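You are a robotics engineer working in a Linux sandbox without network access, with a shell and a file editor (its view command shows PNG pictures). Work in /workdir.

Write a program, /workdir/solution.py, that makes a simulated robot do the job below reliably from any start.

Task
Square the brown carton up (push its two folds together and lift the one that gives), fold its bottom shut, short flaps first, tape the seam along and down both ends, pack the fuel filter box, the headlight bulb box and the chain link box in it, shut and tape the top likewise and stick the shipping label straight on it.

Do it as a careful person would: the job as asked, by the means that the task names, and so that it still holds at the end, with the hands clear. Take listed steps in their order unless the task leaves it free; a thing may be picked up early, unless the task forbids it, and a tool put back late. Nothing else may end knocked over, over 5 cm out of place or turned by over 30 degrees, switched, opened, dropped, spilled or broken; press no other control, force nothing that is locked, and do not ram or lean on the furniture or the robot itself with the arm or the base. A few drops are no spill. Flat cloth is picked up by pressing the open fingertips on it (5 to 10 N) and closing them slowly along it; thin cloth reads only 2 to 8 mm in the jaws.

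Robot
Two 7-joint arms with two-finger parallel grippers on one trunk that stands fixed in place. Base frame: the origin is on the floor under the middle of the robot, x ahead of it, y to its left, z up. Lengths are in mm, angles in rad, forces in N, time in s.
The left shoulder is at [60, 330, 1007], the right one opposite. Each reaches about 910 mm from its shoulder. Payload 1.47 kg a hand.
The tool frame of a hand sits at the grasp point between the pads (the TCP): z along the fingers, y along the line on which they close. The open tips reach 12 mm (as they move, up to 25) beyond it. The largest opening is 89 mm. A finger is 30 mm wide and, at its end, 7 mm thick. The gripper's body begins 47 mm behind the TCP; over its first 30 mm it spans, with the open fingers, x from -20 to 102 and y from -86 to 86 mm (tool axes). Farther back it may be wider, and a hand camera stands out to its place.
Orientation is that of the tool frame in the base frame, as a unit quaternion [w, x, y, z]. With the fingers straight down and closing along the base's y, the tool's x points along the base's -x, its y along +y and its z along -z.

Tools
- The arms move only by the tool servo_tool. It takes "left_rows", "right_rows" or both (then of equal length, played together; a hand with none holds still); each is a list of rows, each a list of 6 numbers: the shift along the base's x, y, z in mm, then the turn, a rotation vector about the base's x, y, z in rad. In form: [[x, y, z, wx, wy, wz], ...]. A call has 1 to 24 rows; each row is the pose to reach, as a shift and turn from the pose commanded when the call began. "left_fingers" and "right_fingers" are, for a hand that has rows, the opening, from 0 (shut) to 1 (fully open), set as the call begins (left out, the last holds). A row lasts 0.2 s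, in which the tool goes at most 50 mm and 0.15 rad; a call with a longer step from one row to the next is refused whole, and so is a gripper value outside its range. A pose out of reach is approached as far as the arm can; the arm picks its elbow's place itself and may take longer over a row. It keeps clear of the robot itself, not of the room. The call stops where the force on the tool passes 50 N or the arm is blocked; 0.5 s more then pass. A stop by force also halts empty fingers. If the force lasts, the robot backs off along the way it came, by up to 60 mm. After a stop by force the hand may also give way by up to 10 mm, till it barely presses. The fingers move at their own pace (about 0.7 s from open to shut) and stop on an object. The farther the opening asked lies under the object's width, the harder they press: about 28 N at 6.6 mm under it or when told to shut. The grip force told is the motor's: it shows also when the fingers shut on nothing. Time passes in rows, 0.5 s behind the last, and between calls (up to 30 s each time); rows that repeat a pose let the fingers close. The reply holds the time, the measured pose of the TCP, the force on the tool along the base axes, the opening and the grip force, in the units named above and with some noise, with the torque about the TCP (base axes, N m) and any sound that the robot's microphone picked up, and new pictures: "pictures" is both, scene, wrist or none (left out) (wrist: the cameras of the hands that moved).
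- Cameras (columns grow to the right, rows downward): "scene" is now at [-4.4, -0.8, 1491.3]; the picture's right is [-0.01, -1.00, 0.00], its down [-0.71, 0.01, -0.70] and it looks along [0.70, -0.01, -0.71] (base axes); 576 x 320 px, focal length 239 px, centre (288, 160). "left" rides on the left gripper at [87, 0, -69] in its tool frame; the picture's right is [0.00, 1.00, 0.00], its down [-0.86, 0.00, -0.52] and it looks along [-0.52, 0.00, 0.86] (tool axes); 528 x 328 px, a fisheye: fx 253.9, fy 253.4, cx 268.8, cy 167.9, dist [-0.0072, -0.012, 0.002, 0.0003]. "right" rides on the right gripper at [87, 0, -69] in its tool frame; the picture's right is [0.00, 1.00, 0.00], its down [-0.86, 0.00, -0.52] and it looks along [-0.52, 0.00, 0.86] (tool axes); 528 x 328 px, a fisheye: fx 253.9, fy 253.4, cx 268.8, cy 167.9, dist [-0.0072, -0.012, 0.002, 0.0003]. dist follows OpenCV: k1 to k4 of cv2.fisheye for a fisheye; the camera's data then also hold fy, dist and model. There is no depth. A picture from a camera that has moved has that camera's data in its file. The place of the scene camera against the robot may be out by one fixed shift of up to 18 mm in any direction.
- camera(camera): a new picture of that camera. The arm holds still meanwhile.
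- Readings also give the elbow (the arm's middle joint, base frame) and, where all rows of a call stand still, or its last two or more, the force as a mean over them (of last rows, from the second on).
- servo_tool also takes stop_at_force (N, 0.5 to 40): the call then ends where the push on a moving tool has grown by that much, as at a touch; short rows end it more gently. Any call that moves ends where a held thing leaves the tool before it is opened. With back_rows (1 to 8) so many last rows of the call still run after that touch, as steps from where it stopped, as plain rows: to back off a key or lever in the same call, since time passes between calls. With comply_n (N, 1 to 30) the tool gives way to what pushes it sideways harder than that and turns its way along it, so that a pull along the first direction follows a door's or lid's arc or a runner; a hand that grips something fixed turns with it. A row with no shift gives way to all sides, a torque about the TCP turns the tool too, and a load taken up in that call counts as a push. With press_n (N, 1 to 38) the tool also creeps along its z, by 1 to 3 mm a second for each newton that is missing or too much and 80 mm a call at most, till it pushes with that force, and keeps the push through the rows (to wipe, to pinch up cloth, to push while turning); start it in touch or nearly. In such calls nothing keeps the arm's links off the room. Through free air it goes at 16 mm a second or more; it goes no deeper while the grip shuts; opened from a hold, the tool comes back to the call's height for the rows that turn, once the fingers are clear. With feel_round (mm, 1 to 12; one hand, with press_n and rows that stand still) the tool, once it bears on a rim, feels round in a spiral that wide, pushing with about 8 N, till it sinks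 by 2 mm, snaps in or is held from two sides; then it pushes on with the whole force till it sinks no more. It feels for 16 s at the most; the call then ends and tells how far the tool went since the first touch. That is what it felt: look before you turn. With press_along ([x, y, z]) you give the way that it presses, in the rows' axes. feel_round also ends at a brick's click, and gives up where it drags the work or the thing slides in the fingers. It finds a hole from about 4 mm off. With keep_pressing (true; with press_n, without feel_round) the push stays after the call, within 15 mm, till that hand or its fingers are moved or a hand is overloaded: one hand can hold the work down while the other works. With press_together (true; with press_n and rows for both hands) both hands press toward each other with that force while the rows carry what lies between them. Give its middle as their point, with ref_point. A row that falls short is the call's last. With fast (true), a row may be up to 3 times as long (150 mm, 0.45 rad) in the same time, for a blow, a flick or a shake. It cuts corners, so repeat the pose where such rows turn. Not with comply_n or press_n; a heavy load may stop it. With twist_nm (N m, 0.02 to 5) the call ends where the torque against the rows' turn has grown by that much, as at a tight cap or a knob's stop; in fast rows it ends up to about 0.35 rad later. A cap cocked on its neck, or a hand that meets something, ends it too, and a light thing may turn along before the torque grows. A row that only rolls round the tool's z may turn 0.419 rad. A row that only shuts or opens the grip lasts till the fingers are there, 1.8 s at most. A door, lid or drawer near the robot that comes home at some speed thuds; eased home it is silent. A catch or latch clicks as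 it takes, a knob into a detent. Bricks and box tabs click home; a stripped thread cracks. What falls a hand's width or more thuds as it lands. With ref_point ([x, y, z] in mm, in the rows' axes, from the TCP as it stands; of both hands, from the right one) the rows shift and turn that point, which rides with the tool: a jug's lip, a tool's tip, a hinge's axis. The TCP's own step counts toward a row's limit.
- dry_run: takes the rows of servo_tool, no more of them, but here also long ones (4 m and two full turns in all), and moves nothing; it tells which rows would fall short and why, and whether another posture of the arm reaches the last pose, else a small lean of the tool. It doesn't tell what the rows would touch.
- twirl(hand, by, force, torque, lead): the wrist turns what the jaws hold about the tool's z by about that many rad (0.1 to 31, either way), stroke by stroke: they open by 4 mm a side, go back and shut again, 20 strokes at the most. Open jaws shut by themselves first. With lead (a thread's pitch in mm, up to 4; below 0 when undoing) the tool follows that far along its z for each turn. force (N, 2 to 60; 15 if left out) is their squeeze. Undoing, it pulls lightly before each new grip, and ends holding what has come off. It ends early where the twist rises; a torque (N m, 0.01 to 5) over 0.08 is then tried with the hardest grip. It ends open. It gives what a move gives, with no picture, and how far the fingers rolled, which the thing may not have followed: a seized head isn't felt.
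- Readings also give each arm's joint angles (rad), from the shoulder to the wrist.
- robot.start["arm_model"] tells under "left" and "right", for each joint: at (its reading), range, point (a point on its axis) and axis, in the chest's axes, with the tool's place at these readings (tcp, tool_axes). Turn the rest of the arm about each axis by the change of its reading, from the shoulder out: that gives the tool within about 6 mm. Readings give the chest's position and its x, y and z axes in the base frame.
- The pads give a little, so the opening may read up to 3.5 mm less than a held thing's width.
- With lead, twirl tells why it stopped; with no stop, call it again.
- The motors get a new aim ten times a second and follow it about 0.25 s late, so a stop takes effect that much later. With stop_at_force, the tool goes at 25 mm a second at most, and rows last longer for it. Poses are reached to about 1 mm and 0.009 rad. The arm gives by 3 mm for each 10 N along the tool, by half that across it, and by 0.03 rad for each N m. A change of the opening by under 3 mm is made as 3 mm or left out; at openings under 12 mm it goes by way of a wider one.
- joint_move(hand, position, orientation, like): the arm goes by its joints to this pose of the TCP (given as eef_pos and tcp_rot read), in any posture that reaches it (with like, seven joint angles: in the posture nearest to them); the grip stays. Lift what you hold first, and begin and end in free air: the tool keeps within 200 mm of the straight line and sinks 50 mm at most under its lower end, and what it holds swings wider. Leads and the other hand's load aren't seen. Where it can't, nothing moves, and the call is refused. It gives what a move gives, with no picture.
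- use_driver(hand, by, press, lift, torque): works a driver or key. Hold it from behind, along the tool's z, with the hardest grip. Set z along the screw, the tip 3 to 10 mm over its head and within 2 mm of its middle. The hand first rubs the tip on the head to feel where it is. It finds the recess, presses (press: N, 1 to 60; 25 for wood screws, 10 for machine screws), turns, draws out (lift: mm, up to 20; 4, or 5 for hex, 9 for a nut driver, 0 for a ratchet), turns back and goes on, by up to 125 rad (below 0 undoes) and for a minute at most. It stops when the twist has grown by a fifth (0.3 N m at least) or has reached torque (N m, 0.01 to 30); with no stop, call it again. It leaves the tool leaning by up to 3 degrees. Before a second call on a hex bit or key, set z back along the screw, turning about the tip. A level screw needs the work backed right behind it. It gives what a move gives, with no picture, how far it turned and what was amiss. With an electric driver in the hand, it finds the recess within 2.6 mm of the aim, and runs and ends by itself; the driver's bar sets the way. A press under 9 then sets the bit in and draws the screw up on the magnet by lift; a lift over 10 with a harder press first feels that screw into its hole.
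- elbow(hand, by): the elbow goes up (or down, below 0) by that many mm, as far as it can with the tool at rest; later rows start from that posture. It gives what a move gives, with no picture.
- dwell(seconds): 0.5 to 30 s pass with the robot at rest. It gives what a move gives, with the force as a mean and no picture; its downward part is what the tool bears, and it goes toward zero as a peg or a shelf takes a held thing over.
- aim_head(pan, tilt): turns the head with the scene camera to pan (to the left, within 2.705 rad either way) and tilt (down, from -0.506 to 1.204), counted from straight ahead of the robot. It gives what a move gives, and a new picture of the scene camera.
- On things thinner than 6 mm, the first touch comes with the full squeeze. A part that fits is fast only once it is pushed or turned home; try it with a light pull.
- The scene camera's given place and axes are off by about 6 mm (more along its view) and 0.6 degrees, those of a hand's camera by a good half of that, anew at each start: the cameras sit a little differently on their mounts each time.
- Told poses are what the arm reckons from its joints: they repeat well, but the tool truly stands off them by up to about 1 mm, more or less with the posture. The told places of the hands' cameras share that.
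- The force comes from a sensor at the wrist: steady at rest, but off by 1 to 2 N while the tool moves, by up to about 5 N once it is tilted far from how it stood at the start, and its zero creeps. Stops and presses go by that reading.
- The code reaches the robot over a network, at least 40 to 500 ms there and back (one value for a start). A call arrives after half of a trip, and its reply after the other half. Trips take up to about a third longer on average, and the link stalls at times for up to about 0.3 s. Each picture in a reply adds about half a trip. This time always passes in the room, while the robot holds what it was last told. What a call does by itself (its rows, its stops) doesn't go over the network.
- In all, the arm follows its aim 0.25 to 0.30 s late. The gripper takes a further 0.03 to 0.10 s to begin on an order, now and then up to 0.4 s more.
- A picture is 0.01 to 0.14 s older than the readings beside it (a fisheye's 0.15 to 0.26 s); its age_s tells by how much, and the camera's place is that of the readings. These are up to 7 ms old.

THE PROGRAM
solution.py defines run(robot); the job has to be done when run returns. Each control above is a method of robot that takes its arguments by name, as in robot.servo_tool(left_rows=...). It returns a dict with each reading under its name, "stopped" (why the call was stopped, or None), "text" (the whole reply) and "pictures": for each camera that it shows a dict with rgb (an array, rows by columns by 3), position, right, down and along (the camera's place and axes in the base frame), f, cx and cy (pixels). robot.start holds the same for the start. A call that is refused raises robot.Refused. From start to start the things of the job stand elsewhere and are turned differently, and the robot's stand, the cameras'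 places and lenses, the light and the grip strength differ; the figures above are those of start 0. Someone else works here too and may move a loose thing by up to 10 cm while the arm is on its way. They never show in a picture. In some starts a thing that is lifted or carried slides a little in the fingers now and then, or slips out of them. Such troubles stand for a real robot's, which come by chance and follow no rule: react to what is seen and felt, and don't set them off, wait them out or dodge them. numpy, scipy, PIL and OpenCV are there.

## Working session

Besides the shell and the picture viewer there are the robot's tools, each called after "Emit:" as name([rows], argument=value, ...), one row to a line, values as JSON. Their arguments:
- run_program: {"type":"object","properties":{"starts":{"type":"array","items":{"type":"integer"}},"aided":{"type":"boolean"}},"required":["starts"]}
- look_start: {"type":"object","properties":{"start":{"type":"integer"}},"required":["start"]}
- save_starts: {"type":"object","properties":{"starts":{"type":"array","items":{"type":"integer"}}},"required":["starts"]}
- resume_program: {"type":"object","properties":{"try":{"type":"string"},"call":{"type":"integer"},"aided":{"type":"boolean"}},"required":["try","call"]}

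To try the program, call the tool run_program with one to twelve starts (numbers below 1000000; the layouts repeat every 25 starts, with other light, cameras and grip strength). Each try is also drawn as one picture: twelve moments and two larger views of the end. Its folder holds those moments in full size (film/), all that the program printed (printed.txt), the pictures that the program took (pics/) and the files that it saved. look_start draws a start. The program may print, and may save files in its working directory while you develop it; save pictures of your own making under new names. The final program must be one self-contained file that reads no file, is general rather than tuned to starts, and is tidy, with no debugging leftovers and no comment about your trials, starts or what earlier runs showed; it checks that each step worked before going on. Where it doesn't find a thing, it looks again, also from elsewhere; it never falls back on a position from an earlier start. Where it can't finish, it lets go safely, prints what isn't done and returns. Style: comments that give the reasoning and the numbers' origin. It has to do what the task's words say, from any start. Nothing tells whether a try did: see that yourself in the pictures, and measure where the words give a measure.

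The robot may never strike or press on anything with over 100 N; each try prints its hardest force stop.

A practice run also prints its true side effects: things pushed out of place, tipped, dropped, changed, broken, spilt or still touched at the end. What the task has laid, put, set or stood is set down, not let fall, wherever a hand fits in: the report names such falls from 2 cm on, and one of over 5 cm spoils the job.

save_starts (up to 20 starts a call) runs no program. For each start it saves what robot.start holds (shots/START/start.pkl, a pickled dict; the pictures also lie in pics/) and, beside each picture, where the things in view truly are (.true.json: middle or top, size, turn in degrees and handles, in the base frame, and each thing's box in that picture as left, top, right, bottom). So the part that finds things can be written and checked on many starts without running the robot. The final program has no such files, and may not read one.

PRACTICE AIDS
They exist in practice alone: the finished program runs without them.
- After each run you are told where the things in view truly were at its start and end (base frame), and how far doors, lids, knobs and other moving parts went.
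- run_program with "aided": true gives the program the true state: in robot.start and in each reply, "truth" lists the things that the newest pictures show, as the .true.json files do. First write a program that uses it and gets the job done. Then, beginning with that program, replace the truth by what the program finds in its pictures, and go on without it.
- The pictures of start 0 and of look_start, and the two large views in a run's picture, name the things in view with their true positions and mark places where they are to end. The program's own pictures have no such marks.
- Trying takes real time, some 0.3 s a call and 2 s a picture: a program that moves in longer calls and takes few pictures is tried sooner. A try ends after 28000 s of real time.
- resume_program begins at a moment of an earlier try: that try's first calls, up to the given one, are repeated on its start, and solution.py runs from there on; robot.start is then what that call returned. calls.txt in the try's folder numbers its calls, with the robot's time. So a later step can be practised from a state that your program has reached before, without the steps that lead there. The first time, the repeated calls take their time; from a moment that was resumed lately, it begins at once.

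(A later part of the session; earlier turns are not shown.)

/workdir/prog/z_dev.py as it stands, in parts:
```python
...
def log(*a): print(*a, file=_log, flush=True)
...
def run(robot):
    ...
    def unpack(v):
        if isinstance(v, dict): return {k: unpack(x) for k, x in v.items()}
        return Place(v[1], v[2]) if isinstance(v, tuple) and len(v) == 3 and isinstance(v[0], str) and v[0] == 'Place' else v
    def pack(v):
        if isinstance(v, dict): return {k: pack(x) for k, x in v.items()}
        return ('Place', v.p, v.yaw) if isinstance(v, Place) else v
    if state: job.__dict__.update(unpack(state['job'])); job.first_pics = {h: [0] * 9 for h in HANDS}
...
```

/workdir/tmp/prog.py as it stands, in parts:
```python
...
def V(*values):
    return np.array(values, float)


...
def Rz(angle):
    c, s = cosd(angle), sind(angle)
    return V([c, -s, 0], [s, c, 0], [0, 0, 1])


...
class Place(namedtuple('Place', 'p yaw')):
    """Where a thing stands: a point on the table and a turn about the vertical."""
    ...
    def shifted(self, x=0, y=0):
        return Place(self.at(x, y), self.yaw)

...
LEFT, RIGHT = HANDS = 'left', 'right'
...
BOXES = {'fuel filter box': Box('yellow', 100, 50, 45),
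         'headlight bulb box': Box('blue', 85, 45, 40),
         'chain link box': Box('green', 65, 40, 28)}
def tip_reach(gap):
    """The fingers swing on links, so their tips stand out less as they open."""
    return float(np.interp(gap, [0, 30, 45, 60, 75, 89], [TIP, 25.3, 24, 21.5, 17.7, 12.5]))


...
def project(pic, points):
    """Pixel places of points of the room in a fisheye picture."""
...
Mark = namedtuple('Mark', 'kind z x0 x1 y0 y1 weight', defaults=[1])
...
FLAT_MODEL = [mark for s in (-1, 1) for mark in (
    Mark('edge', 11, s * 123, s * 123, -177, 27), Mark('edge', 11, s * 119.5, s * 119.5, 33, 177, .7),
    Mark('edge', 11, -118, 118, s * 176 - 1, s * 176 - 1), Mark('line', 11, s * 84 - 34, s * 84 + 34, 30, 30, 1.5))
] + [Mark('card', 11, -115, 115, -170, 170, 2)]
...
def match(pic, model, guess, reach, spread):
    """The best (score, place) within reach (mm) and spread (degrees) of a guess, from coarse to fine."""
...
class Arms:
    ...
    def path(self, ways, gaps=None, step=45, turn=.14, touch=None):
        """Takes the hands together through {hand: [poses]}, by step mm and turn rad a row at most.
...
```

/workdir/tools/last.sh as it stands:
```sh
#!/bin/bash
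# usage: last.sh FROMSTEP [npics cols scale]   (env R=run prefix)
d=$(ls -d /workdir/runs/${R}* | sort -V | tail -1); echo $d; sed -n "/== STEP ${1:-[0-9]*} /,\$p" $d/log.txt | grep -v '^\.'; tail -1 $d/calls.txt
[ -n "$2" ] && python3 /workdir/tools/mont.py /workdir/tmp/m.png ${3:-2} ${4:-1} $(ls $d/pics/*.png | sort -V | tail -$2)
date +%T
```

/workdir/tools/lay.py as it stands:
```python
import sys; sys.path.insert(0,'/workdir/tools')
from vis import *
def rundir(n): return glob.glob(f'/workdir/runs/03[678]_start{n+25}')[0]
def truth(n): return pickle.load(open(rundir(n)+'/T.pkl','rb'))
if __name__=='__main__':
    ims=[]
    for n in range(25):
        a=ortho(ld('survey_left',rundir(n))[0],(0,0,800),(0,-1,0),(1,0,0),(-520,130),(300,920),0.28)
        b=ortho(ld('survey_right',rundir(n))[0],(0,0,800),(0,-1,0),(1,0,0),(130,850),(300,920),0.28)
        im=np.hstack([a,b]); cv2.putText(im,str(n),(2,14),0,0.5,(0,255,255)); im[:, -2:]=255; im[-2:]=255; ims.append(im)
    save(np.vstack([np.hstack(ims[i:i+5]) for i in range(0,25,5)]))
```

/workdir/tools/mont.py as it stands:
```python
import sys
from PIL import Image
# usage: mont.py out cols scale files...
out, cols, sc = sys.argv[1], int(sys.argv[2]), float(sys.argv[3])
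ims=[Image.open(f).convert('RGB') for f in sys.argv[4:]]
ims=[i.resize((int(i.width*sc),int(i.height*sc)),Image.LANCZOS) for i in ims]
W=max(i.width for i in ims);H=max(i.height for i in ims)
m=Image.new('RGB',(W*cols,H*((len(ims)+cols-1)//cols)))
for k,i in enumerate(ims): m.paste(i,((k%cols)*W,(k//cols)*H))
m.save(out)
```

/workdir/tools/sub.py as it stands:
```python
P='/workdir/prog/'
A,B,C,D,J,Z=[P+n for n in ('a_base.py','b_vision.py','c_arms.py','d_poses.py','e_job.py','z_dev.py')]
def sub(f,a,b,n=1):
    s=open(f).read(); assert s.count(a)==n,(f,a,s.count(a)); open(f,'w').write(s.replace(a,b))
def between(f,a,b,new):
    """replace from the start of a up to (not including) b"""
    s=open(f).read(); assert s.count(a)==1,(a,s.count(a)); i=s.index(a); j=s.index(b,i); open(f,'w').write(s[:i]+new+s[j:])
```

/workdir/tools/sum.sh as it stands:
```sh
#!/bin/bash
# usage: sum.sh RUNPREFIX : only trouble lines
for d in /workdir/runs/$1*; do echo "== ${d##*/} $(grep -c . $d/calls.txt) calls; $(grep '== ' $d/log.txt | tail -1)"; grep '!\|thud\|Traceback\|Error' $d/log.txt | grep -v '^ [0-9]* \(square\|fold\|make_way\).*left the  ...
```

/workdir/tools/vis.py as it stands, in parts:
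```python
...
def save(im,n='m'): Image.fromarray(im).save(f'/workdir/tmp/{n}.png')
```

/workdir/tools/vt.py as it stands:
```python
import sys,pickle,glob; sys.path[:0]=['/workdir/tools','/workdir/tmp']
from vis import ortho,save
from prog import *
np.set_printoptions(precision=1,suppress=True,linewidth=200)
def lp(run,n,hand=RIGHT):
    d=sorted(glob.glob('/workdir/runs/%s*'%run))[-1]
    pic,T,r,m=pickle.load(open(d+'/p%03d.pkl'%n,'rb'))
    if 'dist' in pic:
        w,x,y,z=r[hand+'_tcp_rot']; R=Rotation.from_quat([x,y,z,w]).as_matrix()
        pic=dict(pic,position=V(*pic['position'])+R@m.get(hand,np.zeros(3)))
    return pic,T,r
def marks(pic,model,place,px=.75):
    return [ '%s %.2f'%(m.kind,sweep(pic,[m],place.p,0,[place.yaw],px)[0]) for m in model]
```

Emit:
run_program(starts=[72,74,53,55], aided=true)

```text
start 72: the program ran to its end; ended at 140 s after 68 calls; force stops 0; side effects: none; picture: runs/054_start72/film.png
truly, at the start (base frame, mm): brown carton middle [486.0, -242.0, 802.0], turned -94.0 degrees; fuel filter box middle [423.0, 0.0, 822.0], turned -162.0 degrees; brown carton inside top [444.0, -239.0, 878.0], turned -94.0 degrees; headlight bulb box middle [409.0, 115.0, 820.0], turned 146.0 degrees; chain link box middle [581.0, 135.0, 814.0], turned 180.0 degrees; shipping label middle [556.0, -19.0, 875.0], turned -98.0 degrees; brown carton left bottom flap middle [406.0, -206.0, 808.0], turned to 0.0 degrees (shut 90.0, open 0.0); brown carton front bottom flap middle [400.0, -236.0, 802.0], turned to 0.0 degrees (shut 90.0, open 0.0); brown carton left wall middle [489.0, -212.0, 808.0], turned to 2.0 degrees (shut 90.0, open 0.0); label stand middle [574.0, -21.0, 837.0], turned -98.0 degrees; brown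 carton back bottom flap middle [390.0, -385.0, 811.0], turned to 0.0 degrees (shut 90.0, open 0.0); brown carton back wall middle [476.0, -391.0, 811.0], turned to 178.0 degrees (shut 90.0, open 0.0); brown carton left top flap middle [571.0, -218.0, 808.0], turned to 0.0 degrees (shut 90.0, open 0.0); brown carton front top flap middle [573.0, -248.0, 802.0], turned to 0.0 degrees (shut 90.0, open 0.0); brown carton back top flap middle [562.0, -398.0, 811.0], turned to 0.0 degrees (shut 90.0, open 0.0)
truly, at the end (base frame, mm): brown carton middle [482.0, -355.0, 802.0], turned -94.0 degrees; fuel filter box middle [423.0, 0.0, 822.0], turned -162.0 degrees; brown carton inside top [440.0, -352.0, 878.0], turned -94.0 degrees; headlight bulb box middle [409.0, 115.0, 820.0], turned 146.0 degrees; chain link box middle [581.0, 135.0, 814.0], turned 180.0 degrees; shipping label middle [556.0, -19.0, 875.0], turned -98.0 degrees; brown carton back bottom flap middle [395.0, -358.0, 955.0], turned to 0.0 degrees (shut 90.0, open 0.0); brown carton back wall middle [481.0, -364.0, 955.0], turned to 93.6 degrees (shut 90.0, open 0.0); brown carton back top flap middle [567.0, -370.0, 955.0], turned to 0.0 degrees (shut 90.0, open 0.0); brown carton left bottom flap middle [407.0, -247.0, 879.0], turned to 0.0 degrees (shut 90.0, open 0.0); brown carton right bottom flap middle [392.0, -460.0, 878.0], turned to -0.0 degrees (shut 90.0, open 0.0); brown carton left wall middle [489.0, -253.0, 879.0], turned to 86.4 degrees (shut 90.0, open 0.0); brown carton right wall middle [474.0, -466.0, 878.0], turned to 86.4 degrees (shut 90.0, open 0.0); brown carton left top flap middle [571.0, -259.0, 879.0], turned to 0.0 degrees (shut 90.0, open 0.0); brown carton right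 top flap middle [556.0, -472.0, 878.0], turned to -0.0 degrees (shut 90.0, open 0.0); brown carton front top flap middle [568.0, -361.0, 802.0], turned to 0.1 degrees (shut 90.0, open 0.0)
truly, parts that move: brown carton left bottom flap turns from 90 (shut) to 0 (open) degrees: 0 at the start, 0 to 0 on the way, 0 at the end; brown carton front bottom flap turns from 90 (shut) to 0 (open) degrees: 0 at the start, 0 to 0.1 on the way, 0.1 at the end; brown carton left wall turns from 90 (shut) to 0 (open) degrees: 2 at the start, 2 to 135 on the way, 86.4 at the end; brown carton back bottom flap turns from 90 (shut) to 0 (open) degrees: 0 at the start, 0 to 0 on the way, 0 at the end; brown carton back wall turns from 90 (shut) to 0 (open) degrees: 178 at the start, 45 to 178 on the way, 93.6 at the end; brown carton left top flap turns from 90 (shut) to 0 (open) degrees: 0 at the start, 0 to 0 on the way, 0 at the end; brown carton front top flap turns from 90 (shut) to 0 (open) degrees: 0 at the start, 0 to 0.1 on the way, 0.1 at the end; brown carton back top flap turns from 90 (shut) to 0 (open) degrees: 0 at the start, 0 to 0 on the way, 0 at the end
EXC )}, open('state%d.pkl' % i, 'wb'))
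    ~~~~~~~~~~~^^^^^^^^^^^^^^^^^^^^^^^^^^^^^^^^^^^^^^^^^^^^^^^^^^^^^^^^^^^^^^^^^^^^^^^^^^^^^^^^^^^^^^^^^^^^^^^^^^^^^^^^^^^^^^^^^^^^^^^^^^^^^^^^^^^^^^^^^^^^^^^^^^^
_pickle.PicklingError: Can't pickle <class '<run_path>.Stance'>: import of module '<run_path>' failed

start 74: the program ran to its end; ended at 216 s after 113 calls; force stops 0; side effects: none; picture: runs/054_start74/film.png
truly, at the start (base frame, mm): brown carton middle [496.0, -234.0, 802.0], turned -85.0 degrees; fuel filter box middle [739.0, -45.0, 822.0], turned 151.0 degrees; brown carton inside top [454.0, -238.0, 879.0], turned -85.0 degrees; headlight bulb box middle [541.0, 228.0, 820.0], turned 42.0 degrees; chain link box middle [418.0, 6.0, 814.0], turned -129.0 degrees; shipping label middle [558.0, -2.0, 875.0], turned -87.0 degrees; label stand middle [575.0, -1.0, 837.0], turned -87.0 degrees; brown carton front bottom flap middle [410.0, -242.0, 802.0], turned to -0.0 degrees (shut 90.0, open 0.0); brown carton left bottom flap middle [411.0, -212.0, 808.0], turned to 0.0 degrees (shut 90.0, open 0.0); brown carton back bottom flap middle [423.0, -391.0, 811.0], turned to 0.0 degrees (shut 90.0, open 0.0); brown carton left wall middle [493.0, -204.0, 808.0], turned to 2.0 degrees (shut 90.0, open 0.0); brown carton back wall middle [509.0, -384.0, 811.0], turned to 178.0 degrees (shut 90.0, open 0.0); brown carton left top flap middle [575.0, -197.0, 808.0], turned to 0.0 degrees (shut 90.0, open 0.0); brown carton front top flap middle [582.0, -227.0, 802.0], turned to -0.0 degrees (shut 90.0, open 0.0); brown carton back top flap middle [595.0, -376.0, 811.0], turned to 0.0 degrees (shut 90.0, open 0.0); red tape gun middle [565.0, -555.0, 829.0], turned 2.0 degrees
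truly, at the end (base frame, mm): brown carton middle [461.0, -232.0, 802.0], turned -85.0 degrees; fuel filter box middle [739.0, -45.0, 822.0], turned 151.0 degrees; brown carton inside top [419.0, -236.0, 878.0], turned -85.0 degrees; headlight bulb box middle [541.0, 228.0, 820.0], turned 42.0 degrees; chain link box middle [418.0, 6.0, 814.0], turned -129.0 degrees; shipping label middle [558.0, -2.0, 875.0], turned -87.0 degrees; brown carton back wall middle [472.0, -362.0, 880.0], turned to 150.5 degrees (shut 90.0, open 0.0); brown carton back bottom flap middle [386.0, -369.0, 880.0], turned to 0.0 degrees (shut 90.0, open 0.0); brown carton right wall middle [475.0, -403.0, 839.0], turned to 29.5 degrees (shut 90.0, open 0.0); red tape gun middle [565.0, -555.0, 829.0], turned 2.0 degrees; brown carton right bottom flap middle [393.0, -409.0, 839.0], turned to -0.0 degrees (shut 90.0, open 0.0); brown carton back top flap middle [558.0, -355.0, 880.0], turned to 0.0 degrees (shut 90.0, open 0.0); brown carton right top flap middle [557.0, -396.0, 839.0], turned to -0.0 degrees (shut 90.0, open 0.0); label stand middle [575.0, -1.0, 837.0], turned -87.0 degrees
truly, parts that move: brown carton front bottom flap turns from 90 (shut) to 0 (open) degrees: -0 at the start, -0 to -0 on the way, 0 at the end; brown carton left bottom flap turns from 90 (shut) to 0 (open) degrees: 0 at the start, 0 to 0 on the way, 0 at the end; brown carton back bottom flap turns from 90 (shut) to 0 (open) degrees: 0 at the start, 0 to 0 on the way, 0 at the end; brown carton left wall turns from 90 (shut) to 0 (open) degrees: 2 at the start, 2 to 84.6 on the way, 29.5 at the end; brown carton back wall turns from 90 (shut) to 0 (open) degrees: 178 at the start, 95.4 to 178 on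 the way, 150.5 at the end; brown carton left top flap turns from 90 (shut) to 0 (open) degrees: 0 at the start, 0 to 0 on the way, 0 at the end; brown carton front top flap turns from 90 (shut) to 0 (open) degrees: -0 at the start, -0 to -0 on the way, 0 at the end; brown carton back top flap turns from 90 (shut) to 0 (open) degrees: 0 at the start, 0 to 0 on the way, 0 at the end
SETBACK square the carton up the carton is not seen squared up
SETBACK square the carton up the flat carton is nowhere to be seen
SETBACK square the carton up the flat carton is nowhere to be seen

start 53: the program ran to its end; ended at 201 s after 108 calls; force stops 0; side effects: none; picture: runs/054_start53/film.png
truly, at the start (base frame, mm): fuel filter box middle [561.0, -47.0, 822.0], turned 6.0 degrees; brown carton inside top [641.0, -180.0, 878.0], turned -93.0 degrees; headlight bulb box middle [510.0, 111.0, 820.0], turned 143.0 degrees; chain link box middle [615.0, 76.0, 814.0], turned 151.0 degrees; shipping label middle [719.0, 104.0, 875.0], turned -88.0 degrees; brown carton front bottom flap middle [596.0, -177.0, 802.0], turned to 0.0 degrees (shut 90.0, open 0.0); brown carton left bottom flap middle [602.0, -147.0, 808.0], turned to 0.0 degrees (shut 90.0, open 0.0); brown carton back bottom flap middle [588.0, -327.0, 811.0], turned to 0.0 degrees (shut 90.0, open 0.0); brown carton left wall middle [684.0, -152.0, 808.0], turned to 2.0 degrees (shut 90.0, open 0.0); brown carton back wall middle [674.0, -332.0, 811.0], turned to 178.0 degrees (shut 90.0, open 0.0); brown carton left top flap middle [767.0, -157.0, 808.0], turned to 0.0 degrees (shut 90.0, open 0.0); brown carton front top flap middle [769.0, -187.0, 802.0], turned to 0.0 degrees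 (shut 90.0, open 0.0); brown carton back top flap middle [760.0, -337.0, 811.0], turned to 0.0 degrees (shut 90.0, open 0.0)
truly, at the end (base frame, mm): brown carton middle [624.0, -252.0, 802.0], turned -95.0 degrees; fuel filter box middle [518.0, 259.0, 822.0], turned 1.0 degrees; brown carton inside top [582.0, -248.0, 878.0], turned -95.0 degrees; headlight bulb box middle [510.0, 111.0, 820.0], turned 143.0 degrees; chain link box middle [615.0, 76.0, 814.0], turned 151.0 degrees; shipping label middle [719.0, 104.0, 875.0], turned -88.0 degrees; brown carton back bottom flap middle [537.0, -254.0, 955.0], turned to 0.0 degrees (shut 90.0, open 0.0); brown carton back wall middle [623.0, -262.0, 955.0], turned to 93.9 degrees (shut 90.0, open 0.0); brown carton back top flap middle [709.0, -270.0, 955.0], turned to 0.0 degrees (shut 90.0, open 0.0); brown carton left bottom flap middle [551.0, -143.0, 879.0], turned to 0.0 degrees (shut 90.0, open 0.0); brown carton right bottom flap middle [532.0, -356.0, 878.0], turned to -0.0 degrees (shut 90.0, open 0.0); brown carton left wall middle [633.0, -150.0, 879.0], turned to 86.1 degrees (shut 90.0, open 0.0); brown carton right wall middle [614.0, -363.0, 878.0], turned to 86.1 degrees (shut 90.0, open 0.0); brown carton left top flap middle [715.0, -158.0, 879.0], turned to 0.0 degrees (shut 90.0, open 0.0); brown carton right top flap middle [696.0, -371.0, 878.0], turned to -0.0 degrees (shut 90.0, open 0.0); brown carton front top flap middle [710.0, -260.0, 802.0], turned to 0.1 degrees (shut 90.0, open 0.0)
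truly, parts that move: brown carton front bottom flap turns from 90 (shut) to 0 (open) degrees: 0 at the start, 0 to 0.1 on the way, 0.1 at the end; brown carton left bottom flap turns from 90 (shut) to 0 (open) degrees: 0 at the start, 0 to 0 on the way, 0 at the end; brown carton back bottom flap turns from 90 (shut) to 0 (open) degrees: 0 at the start, 0 to 0 on the way, 0 at the end; brown carton left wall turns from 90 (shut) to 0 (open) degrees: 2 at the start, 2 to 135 on the way, 86.1 at the end; brown carton back wall turns from 90 (shut) to 0 (open) degrees: 178 at the start, 45 to 178 on the way, 93.9 at the end; brown carton left top flap turns from 90 (shut) to 0 (open) degrees: 0 at the start, 0 to 0 on the way, 0 at the end; brown carton front top flap turns from 90 (shut) to 0 (open) degrees: 0 at the start, 0 to 0.1 on the way, 0.1 at the end; brown carton back top flap turns from 90 (shut) to 0 (open) degrees: 0 at the start, 0 to 0 on the way, 0 at the end
SETBACK square the carton up the fuel filter box is no longer between the fingers
EXC )}, open('state%d.pkl' % i, 'wb'))
    ~~~~~~~~~~~^^^^^^^^^^^^^^^^^^^^^^^^^^^^^^^^^^^^^^^^^^^^^^^^^^^^^^^^^^^^^^^^^^^^^^^^^^^^^^^^^^^^^^^^^^^^^^^^^^^^^^^^^^^^^^^^^^^^^^^^^^^^^^^^^^^^^^^^^^^^^^^^^^^
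_pickle.PicklingError: Can't pickle <class '<run_path>.Stance'>: import of module '<run_path>' failed

start 55: the program ran to its end; ended at 133 s after 67 calls; force stops 0; side effects: none; picture: runs/054_start55/film.png
truly, at the start (base frame, mm): fuel filter box middle [438.0, -33.0, 822.0], turned -86.0 degrees; brown carton inside top [552.0, -222.0, 878.0], turned -103.0 degrees; headlight bulb box middle [535.0, 8.0, 820.0], turned 92.0 degrees; chain link box middle [520.0, 163.0, 814.0], turned -2.0 degrees; shipping label middle [651.0, 123.0, 875.0], turned -110.0 degrees; brown carton front bottom flap middle [509.0, -213.0, 802.0], turned to 0.0 degrees (shut 90.0, open 0.0); brown carton back bottom flap middle [476.0, -359.0, 811.0], turned to 0.0 degrees (shut 90.0, open 0.0); brown carton left bottom flap middle [519.0, -184.0, 808.0], turned to 0.0 degrees (shut 90.0, open 0.0); brown carton left wall middle [600.0, -202.0, 808.0], turned to 2.0 degrees (shut 90.0, open 0.0); brown carton back wall middle [561.0, -378.0, 811.0], turned to 178.0 degrees (shut 90.0, open 0.0); label stand middle [668.0, 117.0, 837.0], turned -110.0 degrees; brown carton left top flap middle [680.0, -220.0, 808.0], turned to 0.0 degrees (shut 90.0, open 0.0); brown carton front top flap middle [678.0, -250.0, 802.0], turned to 0.0 degrees (shut 90.0, open 0.0); brown carton back top flap middle [645.0, -397.0, 811.0], turned to 0.0 degrees (shut 90.0, open 0.0)
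truly, at the end (base frame, mm): brown carton middle [573.0, -319.0, 802.0], turned -102.0 degrees; fuel filter box middle [438.0, -33.0, 822.0], turned -86.0 degrees; brown carton inside top [532.0, -310.0, 878.0], turned -102.0 degrees; headlight bulb box middle [535.0, 8.0, 820.0], turned 92.0 degrees; chain link box middle [520.0, 163.0, 814.0], turned -2.0 degrees; shipping label middle [651.0, 123.0, 875.0], turned -110.0 degrees; brown carton back bottom flap middle [486.0, -310.0, 955.0], turned to 0.0 degrees (shut 90.0, open 0.0); brown carton back wall middle [570.0, -329.0, 955.0], turned to 94.1 degrees (shut 90.0, open 0.0); brown carton back top flap middle [655.0, -347.0, 955.0], turned to 0.0 degrees (shut 90.0, open 0.0); brown carton right bottom flap middle [468.0, -410.0, 878.0], turned to -0.0 degrees (shut 90.0, open 0.0); brown carton left bottom flap middle [514.0, -202.0, 879.0], turned to 0.0 degrees (shut 90.0, open 0.0); brown carton right wall middle [549.0, -428.0, 878.0], turned to 85.9 degrees (shut 90.0, open 0.0); brown carton left wall middle [594.0, -219.0, 879.0], turned to 85.9 degrees (shut 90.0, open 0.0); brown carton right top flap middle [629.0, -446.0, 878.0], turned to -0.0 degrees (shut 90.0, open 0.0); brown carton left top flap middle [675.0, -237.0, 879.0], turned to 0.0 degrees (shut 90.0, open 0.0); brown carton front top flap middle [657.0, -337.0, 802.0], turned to 0.1 degrees (shut 90.0, open 0.0)
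truly, parts that move: brown carton front bottom flap turns from 90 (shut) to 0 (open) degrees: 0 at the start, 0 to 0 on the way, 0 at the end; brown carton back bottom flap turns from 90 (shut) to 0 (open) degrees: 0 at the start, 0 to 0 on the way, 0 at the end; brown carton left bottom flap turns from 90 (shut) to 0 (open) degrees: 0 at the start, 0 to 0 on the way, 0 at the end; brown carton left wall turns from 90 (shut) to 0 (open) degrees: 2 at the start, 2 to 135 on the way, 85.9 at the end; brown carton back wall turns from 90 (shut) to 0 (open) degrees: 178 at the start, 45 to 178 on the way, 94.1 at the end; brown carton left top flap turns from 90 (shut) to 0 (open) degrees: 0 at the start, 0 to 0 on the way, 0 at the end; brown carton front top flap turns from 90 (shut) to 0 (open) degrees: 0 at the start, 0 to 0.1 on the way, 0.1 at the end; brown carton back top flap turns from 90 (shut) to 0 (open) degrees: 0 at the start, 0 to 0 on the way, 0 at the end
EXC )}, open('state%d.pkl' % i, 'wb'))
    ~~~~~~~~~~~^^^^^^^^^^^^^^^^^^^^^^^^^^^^^^^^^^^^^^^^^^^^^^^^^^^^^^^^^^^^^^^^^^^^^^^^^^^^^^^^^^^^^^^^^^^^^^^^^^^^^^^^^^^^^^^^^^^^^^^^^^^^^^^^^^^^^^^^^^^^^^^^^^^
_pickle.PicklingError: Can't pickle <class '<run_path>.Stance'>: import of module '<run_path>' failed
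```

```bash
cd /workdir && tools/sum.sh 054
```

```text
== 054_start53 108 calls; == STEP 1 square the carton up call 32 52s
!! SETBACK square the carton up the fuel filter box is no longer between the fingers
Traceback (most recent call last):
_pickle.PicklingError: Can't pickle <class '<run_path>.Stance'>: import of module '<run_path>' failed
== 054_start55 67 calls; == STEP 1 square the carton up call 32 55s
Traceback (most recent call last):
_pickle.PicklingError: Can't pickle <class '<run_path>.Stance'>: import of module '<run_path>' failed
== 054_start72 68 calls; == STEP 1 square the carton up call 32 57s
Traceback (most recent call last):
_pickle.PicklingError: Can't pickle <class '<run_path>.Stance'>: import of module '<run_path>' failed
== 054_start74 113 calls; == STEP 1 square the carton up call 38 64s
!! SETBACK square the carton up the carton is not seen squared up
!! SETBACK square the carton up the flat carton is nowhere to be seen
!! SETBACK square the carton up the flat carton is nowhere to be seen
05:29:56
```

```bash
cd /workdir && python3 - <<'EOF'
import sys; sys.path.insert(0,'tools')
from sub import *
sub(Z,"        return Place(v[1], v[2]) if","        if isinstance(v, str) and v.startswith('Stance '): return next(s for s in globals().values() if isinstance(s, Stance) and s.name == v[7:])\n        return Place(v[1], v[2]) if")
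sub(Z,"        return ('Place', v.p","        if isinstance(v, Stance): return 'Stance ' + v.name\n        return ('Place', v.p")
EOF
R=054_start74 tools/last.sh 1 | cut -c1-190 | head -52; echo; R=054_start55 tools/last.sh 1 | grep square: | cut -c1-190; R=054_start53 tools/last.sh 1 | cut -c1-150 | head -22
```

```text
/workdir/runs/054_start74
== STEP 1 square the carton up call 38 64s
 # match flat carton 0.72 500.7,-306.7 5.1 moved 0.0,0.0
 43 bear:560   R[514,-308,826|F -3.2,-1.9,9.8|g89]   
 44 keep_bearing:569   R[514,-308,826|F -1.7,-1.9,6.5|g89]   
 45 lay_out:981   R[481,-296,826|F 2.6,-1.2,5.6|g89] lw2 C 464,-223,802 y-85 t0  
 46 lay_out:989   R[479,-296,863|F -0.1,-0.5,-0.3|g89] lw2 C 463,-223,802 y-85 t0  
 # match flat carton 0.73 467.2,-295.8 4.9 moved -33.5,10.9
 51 square:999   L[451,-97,825|F 0.5,-0.4,0.6|g0]   touch
 52 square:999   R[484,-499,824|F 0.2,-0.3,0.4|g0]   touch
 57 square:1008   L[451,-97,825|F 0.4,-0.5,0.3|g0] R[482,-480,835|F 0.0,-0.7,-0.1|g0] lw2 C 462,-221,802 y-85 t0  
 58 square:1009 grip  R[482,-480,835|F 0.0,-0.3,-0.4|g25]   
 59 square:1012   L[452,-90,825|F -1.9,11.9,4.9|g0] R[480,-450,837|F 1.6,-15.0,-0.6|g28] lw2 C 463,-204,802 y-86 t0  
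 60 square:1013   L[452,-89,825|F -1.7,13.2,4.9|g0] R[479,-438,887|F 0.8,-15.8,3.4|g28] lw22 C 463,-203,802 y-86 t0  
 61 square:1016   L[459,-184,825|F 0.3,5.2,-1.9|g0] R[480,-424,978|F 0.5,-3.4,7.7|g26] lw85 C 472,-310,805 y-85 t2  
 62 square:1017   L[448,-78,998|F 0.4,0.5,0.3|g0] lw32 C 461,-232,802 y-85 t0  
 63 square:1019   R[468,-306,932|F 0.2,-0.6,-0.3|g25] lw30 C 461,-232,802 y-85 t0  
 65 square:1021   R[476,-410,975|F 0.3,-0.5,-0.5|g25]   
 66 square:1022   R[478,-420,1014|F -0.1,-0.5,-0.3|g25]   
 # match squared up z157 0.53 453.0,-326.4 6.9 moved -15.7,-12.7
 # match squared up z157 0.60 458.4,-360.5 4.9 moved -10.3,-46.8
 # match squared up z157 0.56 498.5,-336.1 3.5 moved 29.7,-22.3
 # match squared up z157 0.62 500.6,-370.5 4.5 moved 31.9,-56.8
!! SETBACK square the carton up the carton is not seen squared up
 76 dev:0     
 # match flat carton 0.50 438.9,-266.9 4.9 moved -28.3,28.9
!! SETBACK square the carton up the flat carton is nowhere to be seen
 92 dev:0     
 # match flat carton 0.50 439.7,-266.9 4.9 moved -27.5,28.9
!! SETBACK square the carton up the flat carton is nowhere to be seen
 108 dev:0     
 112 dev:0     
113 216.0 s aim_head
05:30:10

 44 square:999   L[622,-100,825|F -0.1,0.2,0.8|g0]   touch
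 45 square:999   R[535,-494,825|F -0.9,0.4,0.0|g0]   touch
 50 square:1008   L[622,-101,825|F -0.2,0.0,0.4|g0] R[539,-476,837|F -0.4,-0.2,-0.7|g0] lw2 C 594,-222,802 y-103 t0  
 51 square:1009 grip  R[539,-476,837|F -0.3,0.1,-0.8|g25]   
 52 square:1012   L[627,-93,825|F 1.7,9.6,1.6|g0] R[546,-445,837|F -2.9,-10.7,-0.2|g27] lw2 C 599,-204,802 y-103 t0  
 53 square:1013   L[628,-90,826|F 1.9,13.3,2.2|g0] R[548,-437,886|F -4.0,-15.8,1.2|g28] lw2 C 601,-200,816 y-103 t8  
 54 square:1016   L[604,-186,826|F 0.9,4.6,-2.1|g0] R[552,-421,980|F -0.9,-2.9,5.9|g26] lw85 C 575,-310,805 y-102 t2  
 55 square:1017   L[625,-82,998|F -0.2,-0.2,-0.2|g0] r[F -1,-2,6] lw83 C 575,-310,802 y-102 t0  
 56 square:1019   R[577,-306,937|F -2.7,-2.1,6.2|g25] lw135 C 574,-314,802 y-102 t0  
 58 square:1021   R[554,-408,980|F -2.7,0.7,6.7|g25] lw94 C 573,-319,802 y-102 t0  
 59 square:1022   R[552,-418,1016|F -0.3,-0.2,-0.4|g25] lw86 C 573,-319,802 y-102 t0  
/workdir/runs/054_start53
== STEP 1 square the carton up call 32 52s
 # match flat carton 0.72 677.0,-256.0 -2.7 moved 0.0,0.0
 # match fuel filter box 0.77 561.3,-46.5 6.3 moved -4.8,2.5
 # match fuel filter box 0.77 568.3,-45.8 5.7 moved 2.2,3.2
 42 pick_box:892   L[562,-46,930|F -0.4,0.4,0.0|g74] lw2 C 683,-182,802 y-93 t0 fu 561,-47,822 y6 t0  
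 43 reach_down:863   L[561,-46,850|F -0.2,0.3,0.0|g74] lw2 C 683,-182,802 y-93 t0  
 # match fuel filter box 0.77 561.9,-47.0 5.7 moved 0.5,-0.4
 # match fuel filter box 0.78 572.3,-45.3 5.7 moved 10.9,1.2
!! SETBACK square the carton up the fuel filter box is no longer between the fingers
 46 dev:0     
 # match flat carton 0.72 677.7,-256.0 -2.7 moved 0.7,-0.0
 # match fuel filter box 0.77 562.3,-46.4 5.7 moved 1.0,0.1
 # match fuel filter box 0.78 568.3,-45.3 5.2 moved 6.9,1.2
 59 pick_box:892   L[568,-46,931|F -0.4,0.2,-0.2|g74] lw2 C 683,-182,802 y-93 t0 fu 561,-47,822 y6 t0  
 60 reach_down:863   L[568,-45,850|F -0.4,0.4,-0.5|g74] lw2 C 683,-182,802 y-93 t0  
 # match fuel filter box 0.76 561.9,-46.8 5.7 moved -6.4,-1.6
 # match fuel filter box 0.75 572.3,-45.9 5.7 moved 4.1,-0.6
 63 take:900 grip  L[568,-45,850|F -0.4,0.4,-0.2|g50]   
 64 take:905   L[568,-46,931|F 0.0,0.3,-1.2|g50] lw2 C 683,-182,802 y-93 t0 fu 561,-46,903 y6 t0  
 67 set_down:910   L[525,259,860|F -0.3,0.2,-0.8|g50] lw2 C 683,-182,802 y-93 t0 fu 518,259,832 y1 t0  
 68 set_down:910   L[525,260,850|F 0.0,0.2,-0.2|g50] lw2 C 683,-182,802 y-93 t0 fu 518,259,823 y1 t0  touch
```

```bash
cd /workdir && ls runs/054_start55/*.pkl | tail -8 | xargs -n1 basename | tr '\n' ' '; cd tools; python3 - <<'EOF'
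from vt import *
from PIL import Image
ims=[lp('054_start55',47,LEFT)[0]['rgb'],lp('054_start55',49)[0]['rgb'],lp('054_start74',54,LEFT)[0]['rgb']]
Image.fromarray(np.hstack(ims)).save('/workdir/tmp/m.png')
EOF
```

```text
p047.pkl p049.pkl p065.pkl p066.pkl recs.pkl state0.pkl state1.pkl state2.pkl 
```

View /workdir/tmp/m.png

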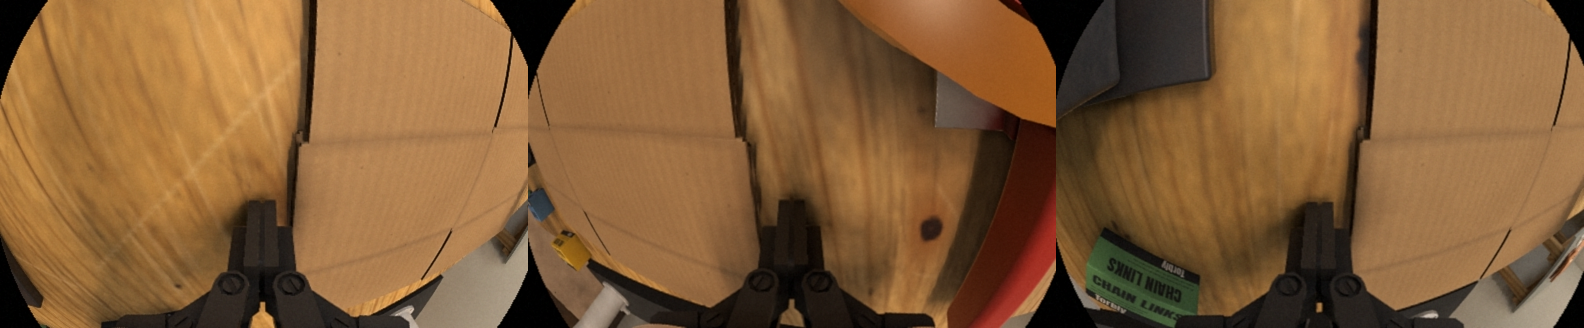

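```bash
cd /workdir/tools; cat > t13.py <<'EOF'
from vt import *
import glob,re
for d in sorted(glob.glob('/workdir/runs/054*')):
    recs=pickle.load(open(d+'/recs.pkl','rb'))
    ns=[n for n,c,r,T in recs if c[0].startswith('picture') and c[1].startswith('square')]
    L=[l for l in open(d+'/log.txt') if 'match flat' in l or 'square:' in l]; i=[k for k,l in enumerate(L) if 'square:' in l][0]; w=L[i-1].split()
    flat=Place(V(*map(float,w[5].split(',')),800),float(w[6]))
    pic=lp(d.split('/')[-1],ns[0],LEFT)[0]
    M=[m for s in (-1,1) for m in (Mark('line',11,s*84-34,s*84+34,30,30),Mark('edge',11,s*119.5,s*119.5,33,70,.5))]+[Mark('edge',11,20,100,175,175)]
    for name,model in (('full',FLAT_MODEL),('part',M)):
        o=[]
        for sh in ((0,0),(25,0),(-25,0),(50,0),(-50,0),(0,25),(0,-25)):
            g=flat.shifted(*sh); s,p=match(pic,model,g,14,6); o.append('%.2f/%.0f'%(s,norm(p.p-g.p)))
        print(d[-2:],name,o)
EOF
python3 t13.py
```

```text
53 full ['0.65/2', '0.65/24', '0.65/24', '0.48/24', '0.53/24', '0.53/20', '0.51/19']
53 part ['0.65/2', '0.65/24', '0.49/4', '0.44/19', '0.51/23', '0.47/20', '0.42/18']
55 full ['0.66/2', '0.65/24', '0.66/23', '0.50/24', '0.52/24', '0.54/20', '0.47/22']
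55 part ['0.80/1', '0.79/24', '0.80/24', '0.57/24', '0.58/24', '0.61/20', '0.51/21']
72 full ['0.67/11', '0.67/27', '0.67/26', '0.49/27', '0.52/27', '0.67/14', '0.41/16']
72 part ['0.85/11', '0.85/27', '0.85/26', '0.56/27', '0.58/27', '0.85/14', '0.44/27']
74 full ['0.63/5', '0.63/24', '0.63/22', '0.47/24', '0.47/24', '0.52/22', '0.57/20']
74 part ['0.67/5', '0.58/22', '0.65/24', '0.43/18', '0.40/24', '0.47/20', '0.53/20']
```

```bash
cd /workdir; R=054_start72 tools/last.sh 1 | cut -c1-150 | head -14; cd tools; python3 - <<'EOF'
from vt import *
import glob
for d in sorted(glob.glob('/workdir/runs/054*')):
    print(d[-2:],pickle.load(open(d+'/state1.pkl','rb'))['job']['mount'])
EOF
grep match ../runs/054_start72/log.txt | head -24
```

```text
/workdir/runs/054_start72
== STEP 1 square the carton up call 32 57s
 # match flat carton 0.70 482.8,-315.7 -4.4 moved 0.7,-0.1
 37 bear:560   R[496,-316,826|F -4.3,-0.3,11.6|g89] lw2 C 487,-242,802 y-94 t0  
 38 keep_bearing:569   R[496,-316,827|F -1.1,0.2,6.4|g89]   
 39 lay_out:981   R[496,-337,826|F 0.6,2.5,4.8|g90] lw2 C 487,-258,802 y-94 t0  
 40 lay_out:989   R[495,-339,864|F 0.3,-0.1,-0.3|g89]   
 # match flat carton 0.71 483.2,-332.3 -4.1 moved 0.4,-16.6
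 45 square:999   L[498,-134,824|F -0.5,-0.2,0.4|g0]   touch
 46 square:999   R[468,-536,825|F 0.4,0.0,0.2|g0]   touch
 51 square:1008   L[498,-133,824|F -0.4,-1.0,1.9|g0] R[470,-517,836|F 0.5,-0.7,-0.1|g0] lw2 C 487,-257,802 y-94 t0  
 52 square:1009 grip  R[470,-517,836|F 0.6,-0.4,-0.3|g25]   
 53 square:1012   L[501,-126,824|F -0.6,11.0,6.9|g0] R[472,-486,838|F -0.7,-14.8,0.0|g28] lw3 C 491,-241,802 y-94 t0  
 54 square:1013   L[502,-125,824|F -1.7,12.5,7.0|g0] R[473,-475,887|F -1.5,-14.9,3.3|g28] lw22 C 491,-240,802 y-94 t0  
53 {'left': array([-1.7, -3.8,  4.1]), 'right': array([-0.5, -2.1, -0.5])}
55 {'left': array([-0.5,  2.8,  1.8]), 'right': array([ 1.6,  2.1, -0.6])}
72 {'left': array([-4.5, -7. ,  1.4]), 'right': array([-0.5,  3.5,  0.1])}
74 {'left': array([0.9, 2.2, 1.5]), 'right': array([-4. ,  2.9,  7.1])}
 # match fuel filter box 0.74 423.7,-1.3 18.3 moved -9.3,2.7
 # match fuel filter box 0.74 427.0,-4.9 17.8 moved -6.0,-0.9
 # match headlight bulb box 0.76 409.5,112.6 -33.0 moved 0.5,2.6
 # match headlight bulb box 0.79 408.6,108.5 -34.4 moved -0.4,-1.5
 # match chain link box 0.77 580.0,133.0 -0.9 moved 0.0,5.0
 # match chain link box 0.85 580.5,128.5 -0.9 moved 0.5,0.5
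 # match label 0.86 554.4,-18.9 -8.0 moved -7.6,0.1
. # match flat carton 0.66 483.6,-315.0 -4.4 moved -126.4,65.0
. # match tape gun 0.91 445.1,-656.5 6.4 moved -164.9,-276.5
 # match fuel filter box 0.76 421.1,-2.6 17.8 moved -2.8,5.4
 # match fuel filter box 0.75 421.3,-3.0 17.8 moved -2.7,4.9
 # match headlight bulb box 0.81 406.6,111.9 -33.7 moved 4.0,3.4
 # match headlight bulb box 0.80 406.3,111.5 -35.1 moved 3.7,3.0
 # match chain link box 0.78 578.0,140.0 -0.9 moved 0.5,5.5
 # match chain link box 0.84 578.0,135.5 -0.9 moved 0.5,1.0
 # match label 0.85 554.2,-13.1 -8.0 moved -9.2,2.8
 # match flat carton 0.71 482.1,-315.7 -4.4 moved -1.6,-0.6
 # match tape gun 0.89 445.2,-657.2 5.9 moved 0.1,-0.7
 # match flat carton 0.70 482.8,-315.7 -4.4 moved 0.7,-0.1
 # match flat carton 0.71 483.2,-332.3 -4.1 moved 0.4,-16.6
 # match squared up z157 0.78 482.6,-360.8 -4.1 moved 0.7,-10.6
```

```bash
cd /workdir/tools; cat > t14.py <<'EOF'
from vt import *
from PIL import Image
import glob
out=[]
for run in ('054_start72','054_start55'):
    recs=pickle.load(open('/workdir/runs/%s/recs.pkl'%run,'rb'))
    n=[n for n,c,r,T in recs if c[0].startswith('picture') and c[1].startswith('square')][0]
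    for k,g in ((14,89),(n,0)):
        pic,T,r=lp(run,k,LEFT); w,x,y,z=r['left_tcp_rot']; R=Rotation.from_quat([x,y,z,w]).as_matrix(); p=V(*r['left_eef_pos'])
        im=cv2.resize(np.uint8(255*(pic['rgb']/255)**.6),None,fx=2,fy=2,interpolation=cv2.INTER_CUBIC)
        for s in (-1,1):
            for yy in (g/2,g/2+7):
                for zz in (0,10,20):
                    u=project(pic,p+R@V(15,s*yy,tip_reach(g)-zz)); cv2.circle(im,tuple(int(round(v)) for v in (u+.5)*2),2,(255,0,0),-1)
        out.append(im[330:,150:900]); print(run,k,pic['cx'],pic['cy'],pic['f'],R.T@(pic['position']-p), R.T@V(*pic['right']))
Image.fromarray(np.vstack([np.hstack(out[:2]),np.hstack(out[2:])])).save('/workdir/tmp/m.png')
EOF
python3 t14.py
```

```text
054_start72 14 268.8 167.9 253.9 [ 87.    0.1 -68.7] [-0.  1. -0.]
054_start72 48 268.8 167.9 253.9 [ 82.5  -6.4 -67.2] [-0.  1.  0.]
054_start55 14 268.8 167.9 253.9 [ 87.2   0.5 -68.5] [-0.  1.  0.]
054_start55 47 268.8 167.9 253.9 [ 86.8   3.1 -66.6] [-0.  1.  0.]
```

View /workdir/tmp/m.png

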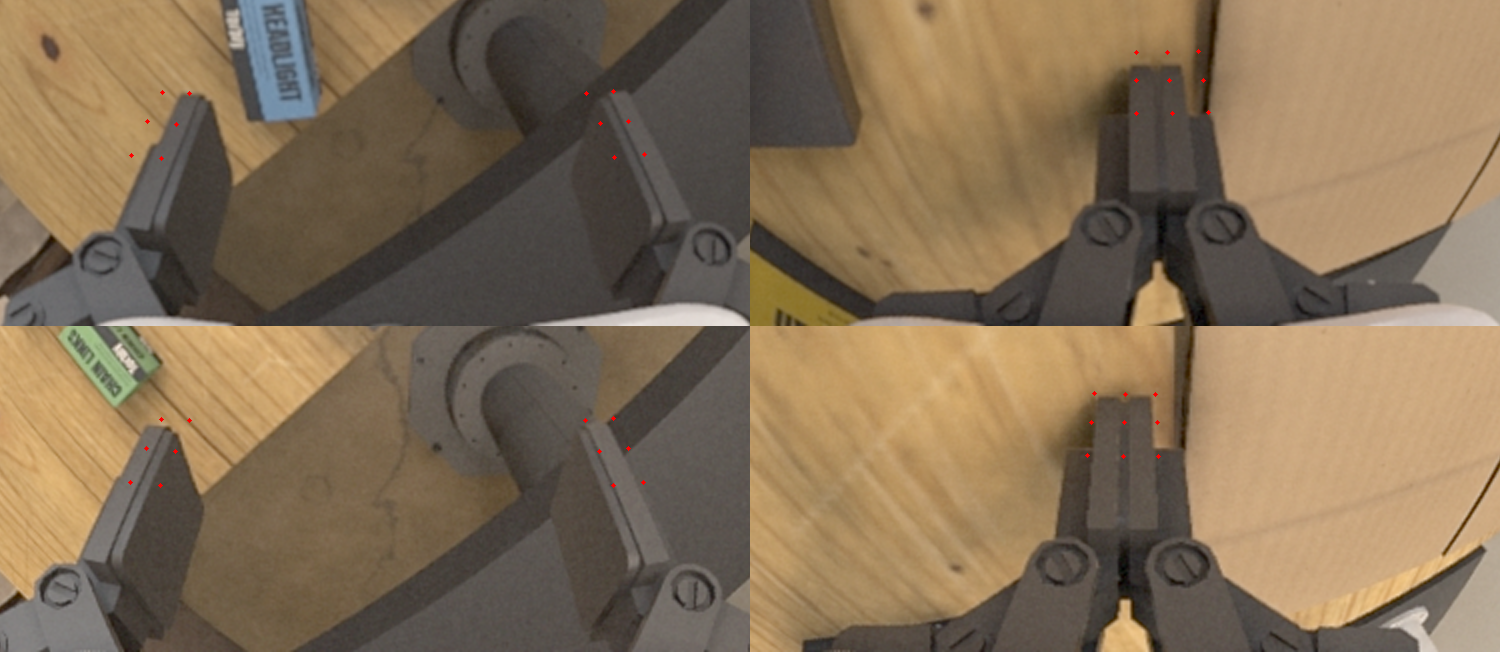

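```bash
cd /workdir/tools; cat > t15.py <<'EOF'
from vt import *
from PIL import Image
out=[]
for run,n,name in (('049',192,'fuel filter box'),('049',216,'headlight bulb box'),('049',240,'chain link box'),('054_start53',45,'fuel filter box')):
    pic,T,r=lp(run,n,LEFT); t=T[name]; b=BOXES[name]; pl=Place(V(*t['centre'][:2],800+b.height),t['yaw'])
    xs,ys=np.arange(-70,70,.25),np.arange(-48,48,.25)
    P=pl.p+xs[:,None,None]*Rz(pl.yaw)[:,0]+ys[None,:,None]*Rz(pl.yaw)[:,1]
    im=cv2.remap(pic['rgb'],project(pic,P),None,cv2.INTER_CUBIC)
    for sx in (-1,1):
        for sy in (-1,1): cv2.circle(im,(int((48+sy*b.width/2)*4),int((70+sx*b.length/2)*4)),3,(255,0,0),-1)
    out.append(im)
Image.fromarray(np.hstack(out)).save('/workdir/tmp/m.png')
EOF
python3 t15.py; sed -n 1,40p t4.py | cut -c1-220
```

```text
import sys,time; sys.path[:0]=['/workdir/tools','/workdir/tmp']
from lay import ld,rundir,truth
from prog import *
np.set_printoptions(precision=0,suppress=True)
def tplaces(n):
    T=truth(n); P={}
    f=lambda c: V(c[0],c[1],800)
    for b in BOXES: P[b]=Place(f(T[b]['centre']),T[b]['yaw'])
    P[LABEL]=Place(f(T['shipping label']['centre']),wrap(T['shipping label']['yaw']+90))
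    P[GUN]=Place(f(T['red tape gun']['centre']),T['red tape gun']['yaw']).shifted(-94,-17)
    P[FLAT]=Place(f(T['brown carton']['centre']),wrap(T['brown carton']['yaw']+90)).shifted(0,-75)
    return P
if __name__=='__main__':
  E={}
  for n in range(25):
    P=tplaces(n); o=[]; t=time.time()
    for h,names in ((LEFT,[*BOXES,LABEL]),(RIGHT,[FLAT,GUN])):
        pic=ld('survey_'+h,rundir(n))[0]; pic['position']=V(*pic['position'])
        if h==LEFT: E[n]=table_edges(pic,STATIONS[h][0]); o.append(str(V(*E[n])))
        for name in names:
            p=spot(pic,name,STATIONS[h][0],330)
            o.append(name[:4]+(' %.0f/%.0f'%(norm(p.p-P[name].p),wrap(p.yaw-P[name].yaw,360 if h==RIGHT else 180)) if p else ' NONE'))
    print(n,' '.join(o),'%.0fs'%(time.time()-t))
  import pickle; pickle.dump(E,open('/workdir/tmp/edges.pkl','wb'))
```

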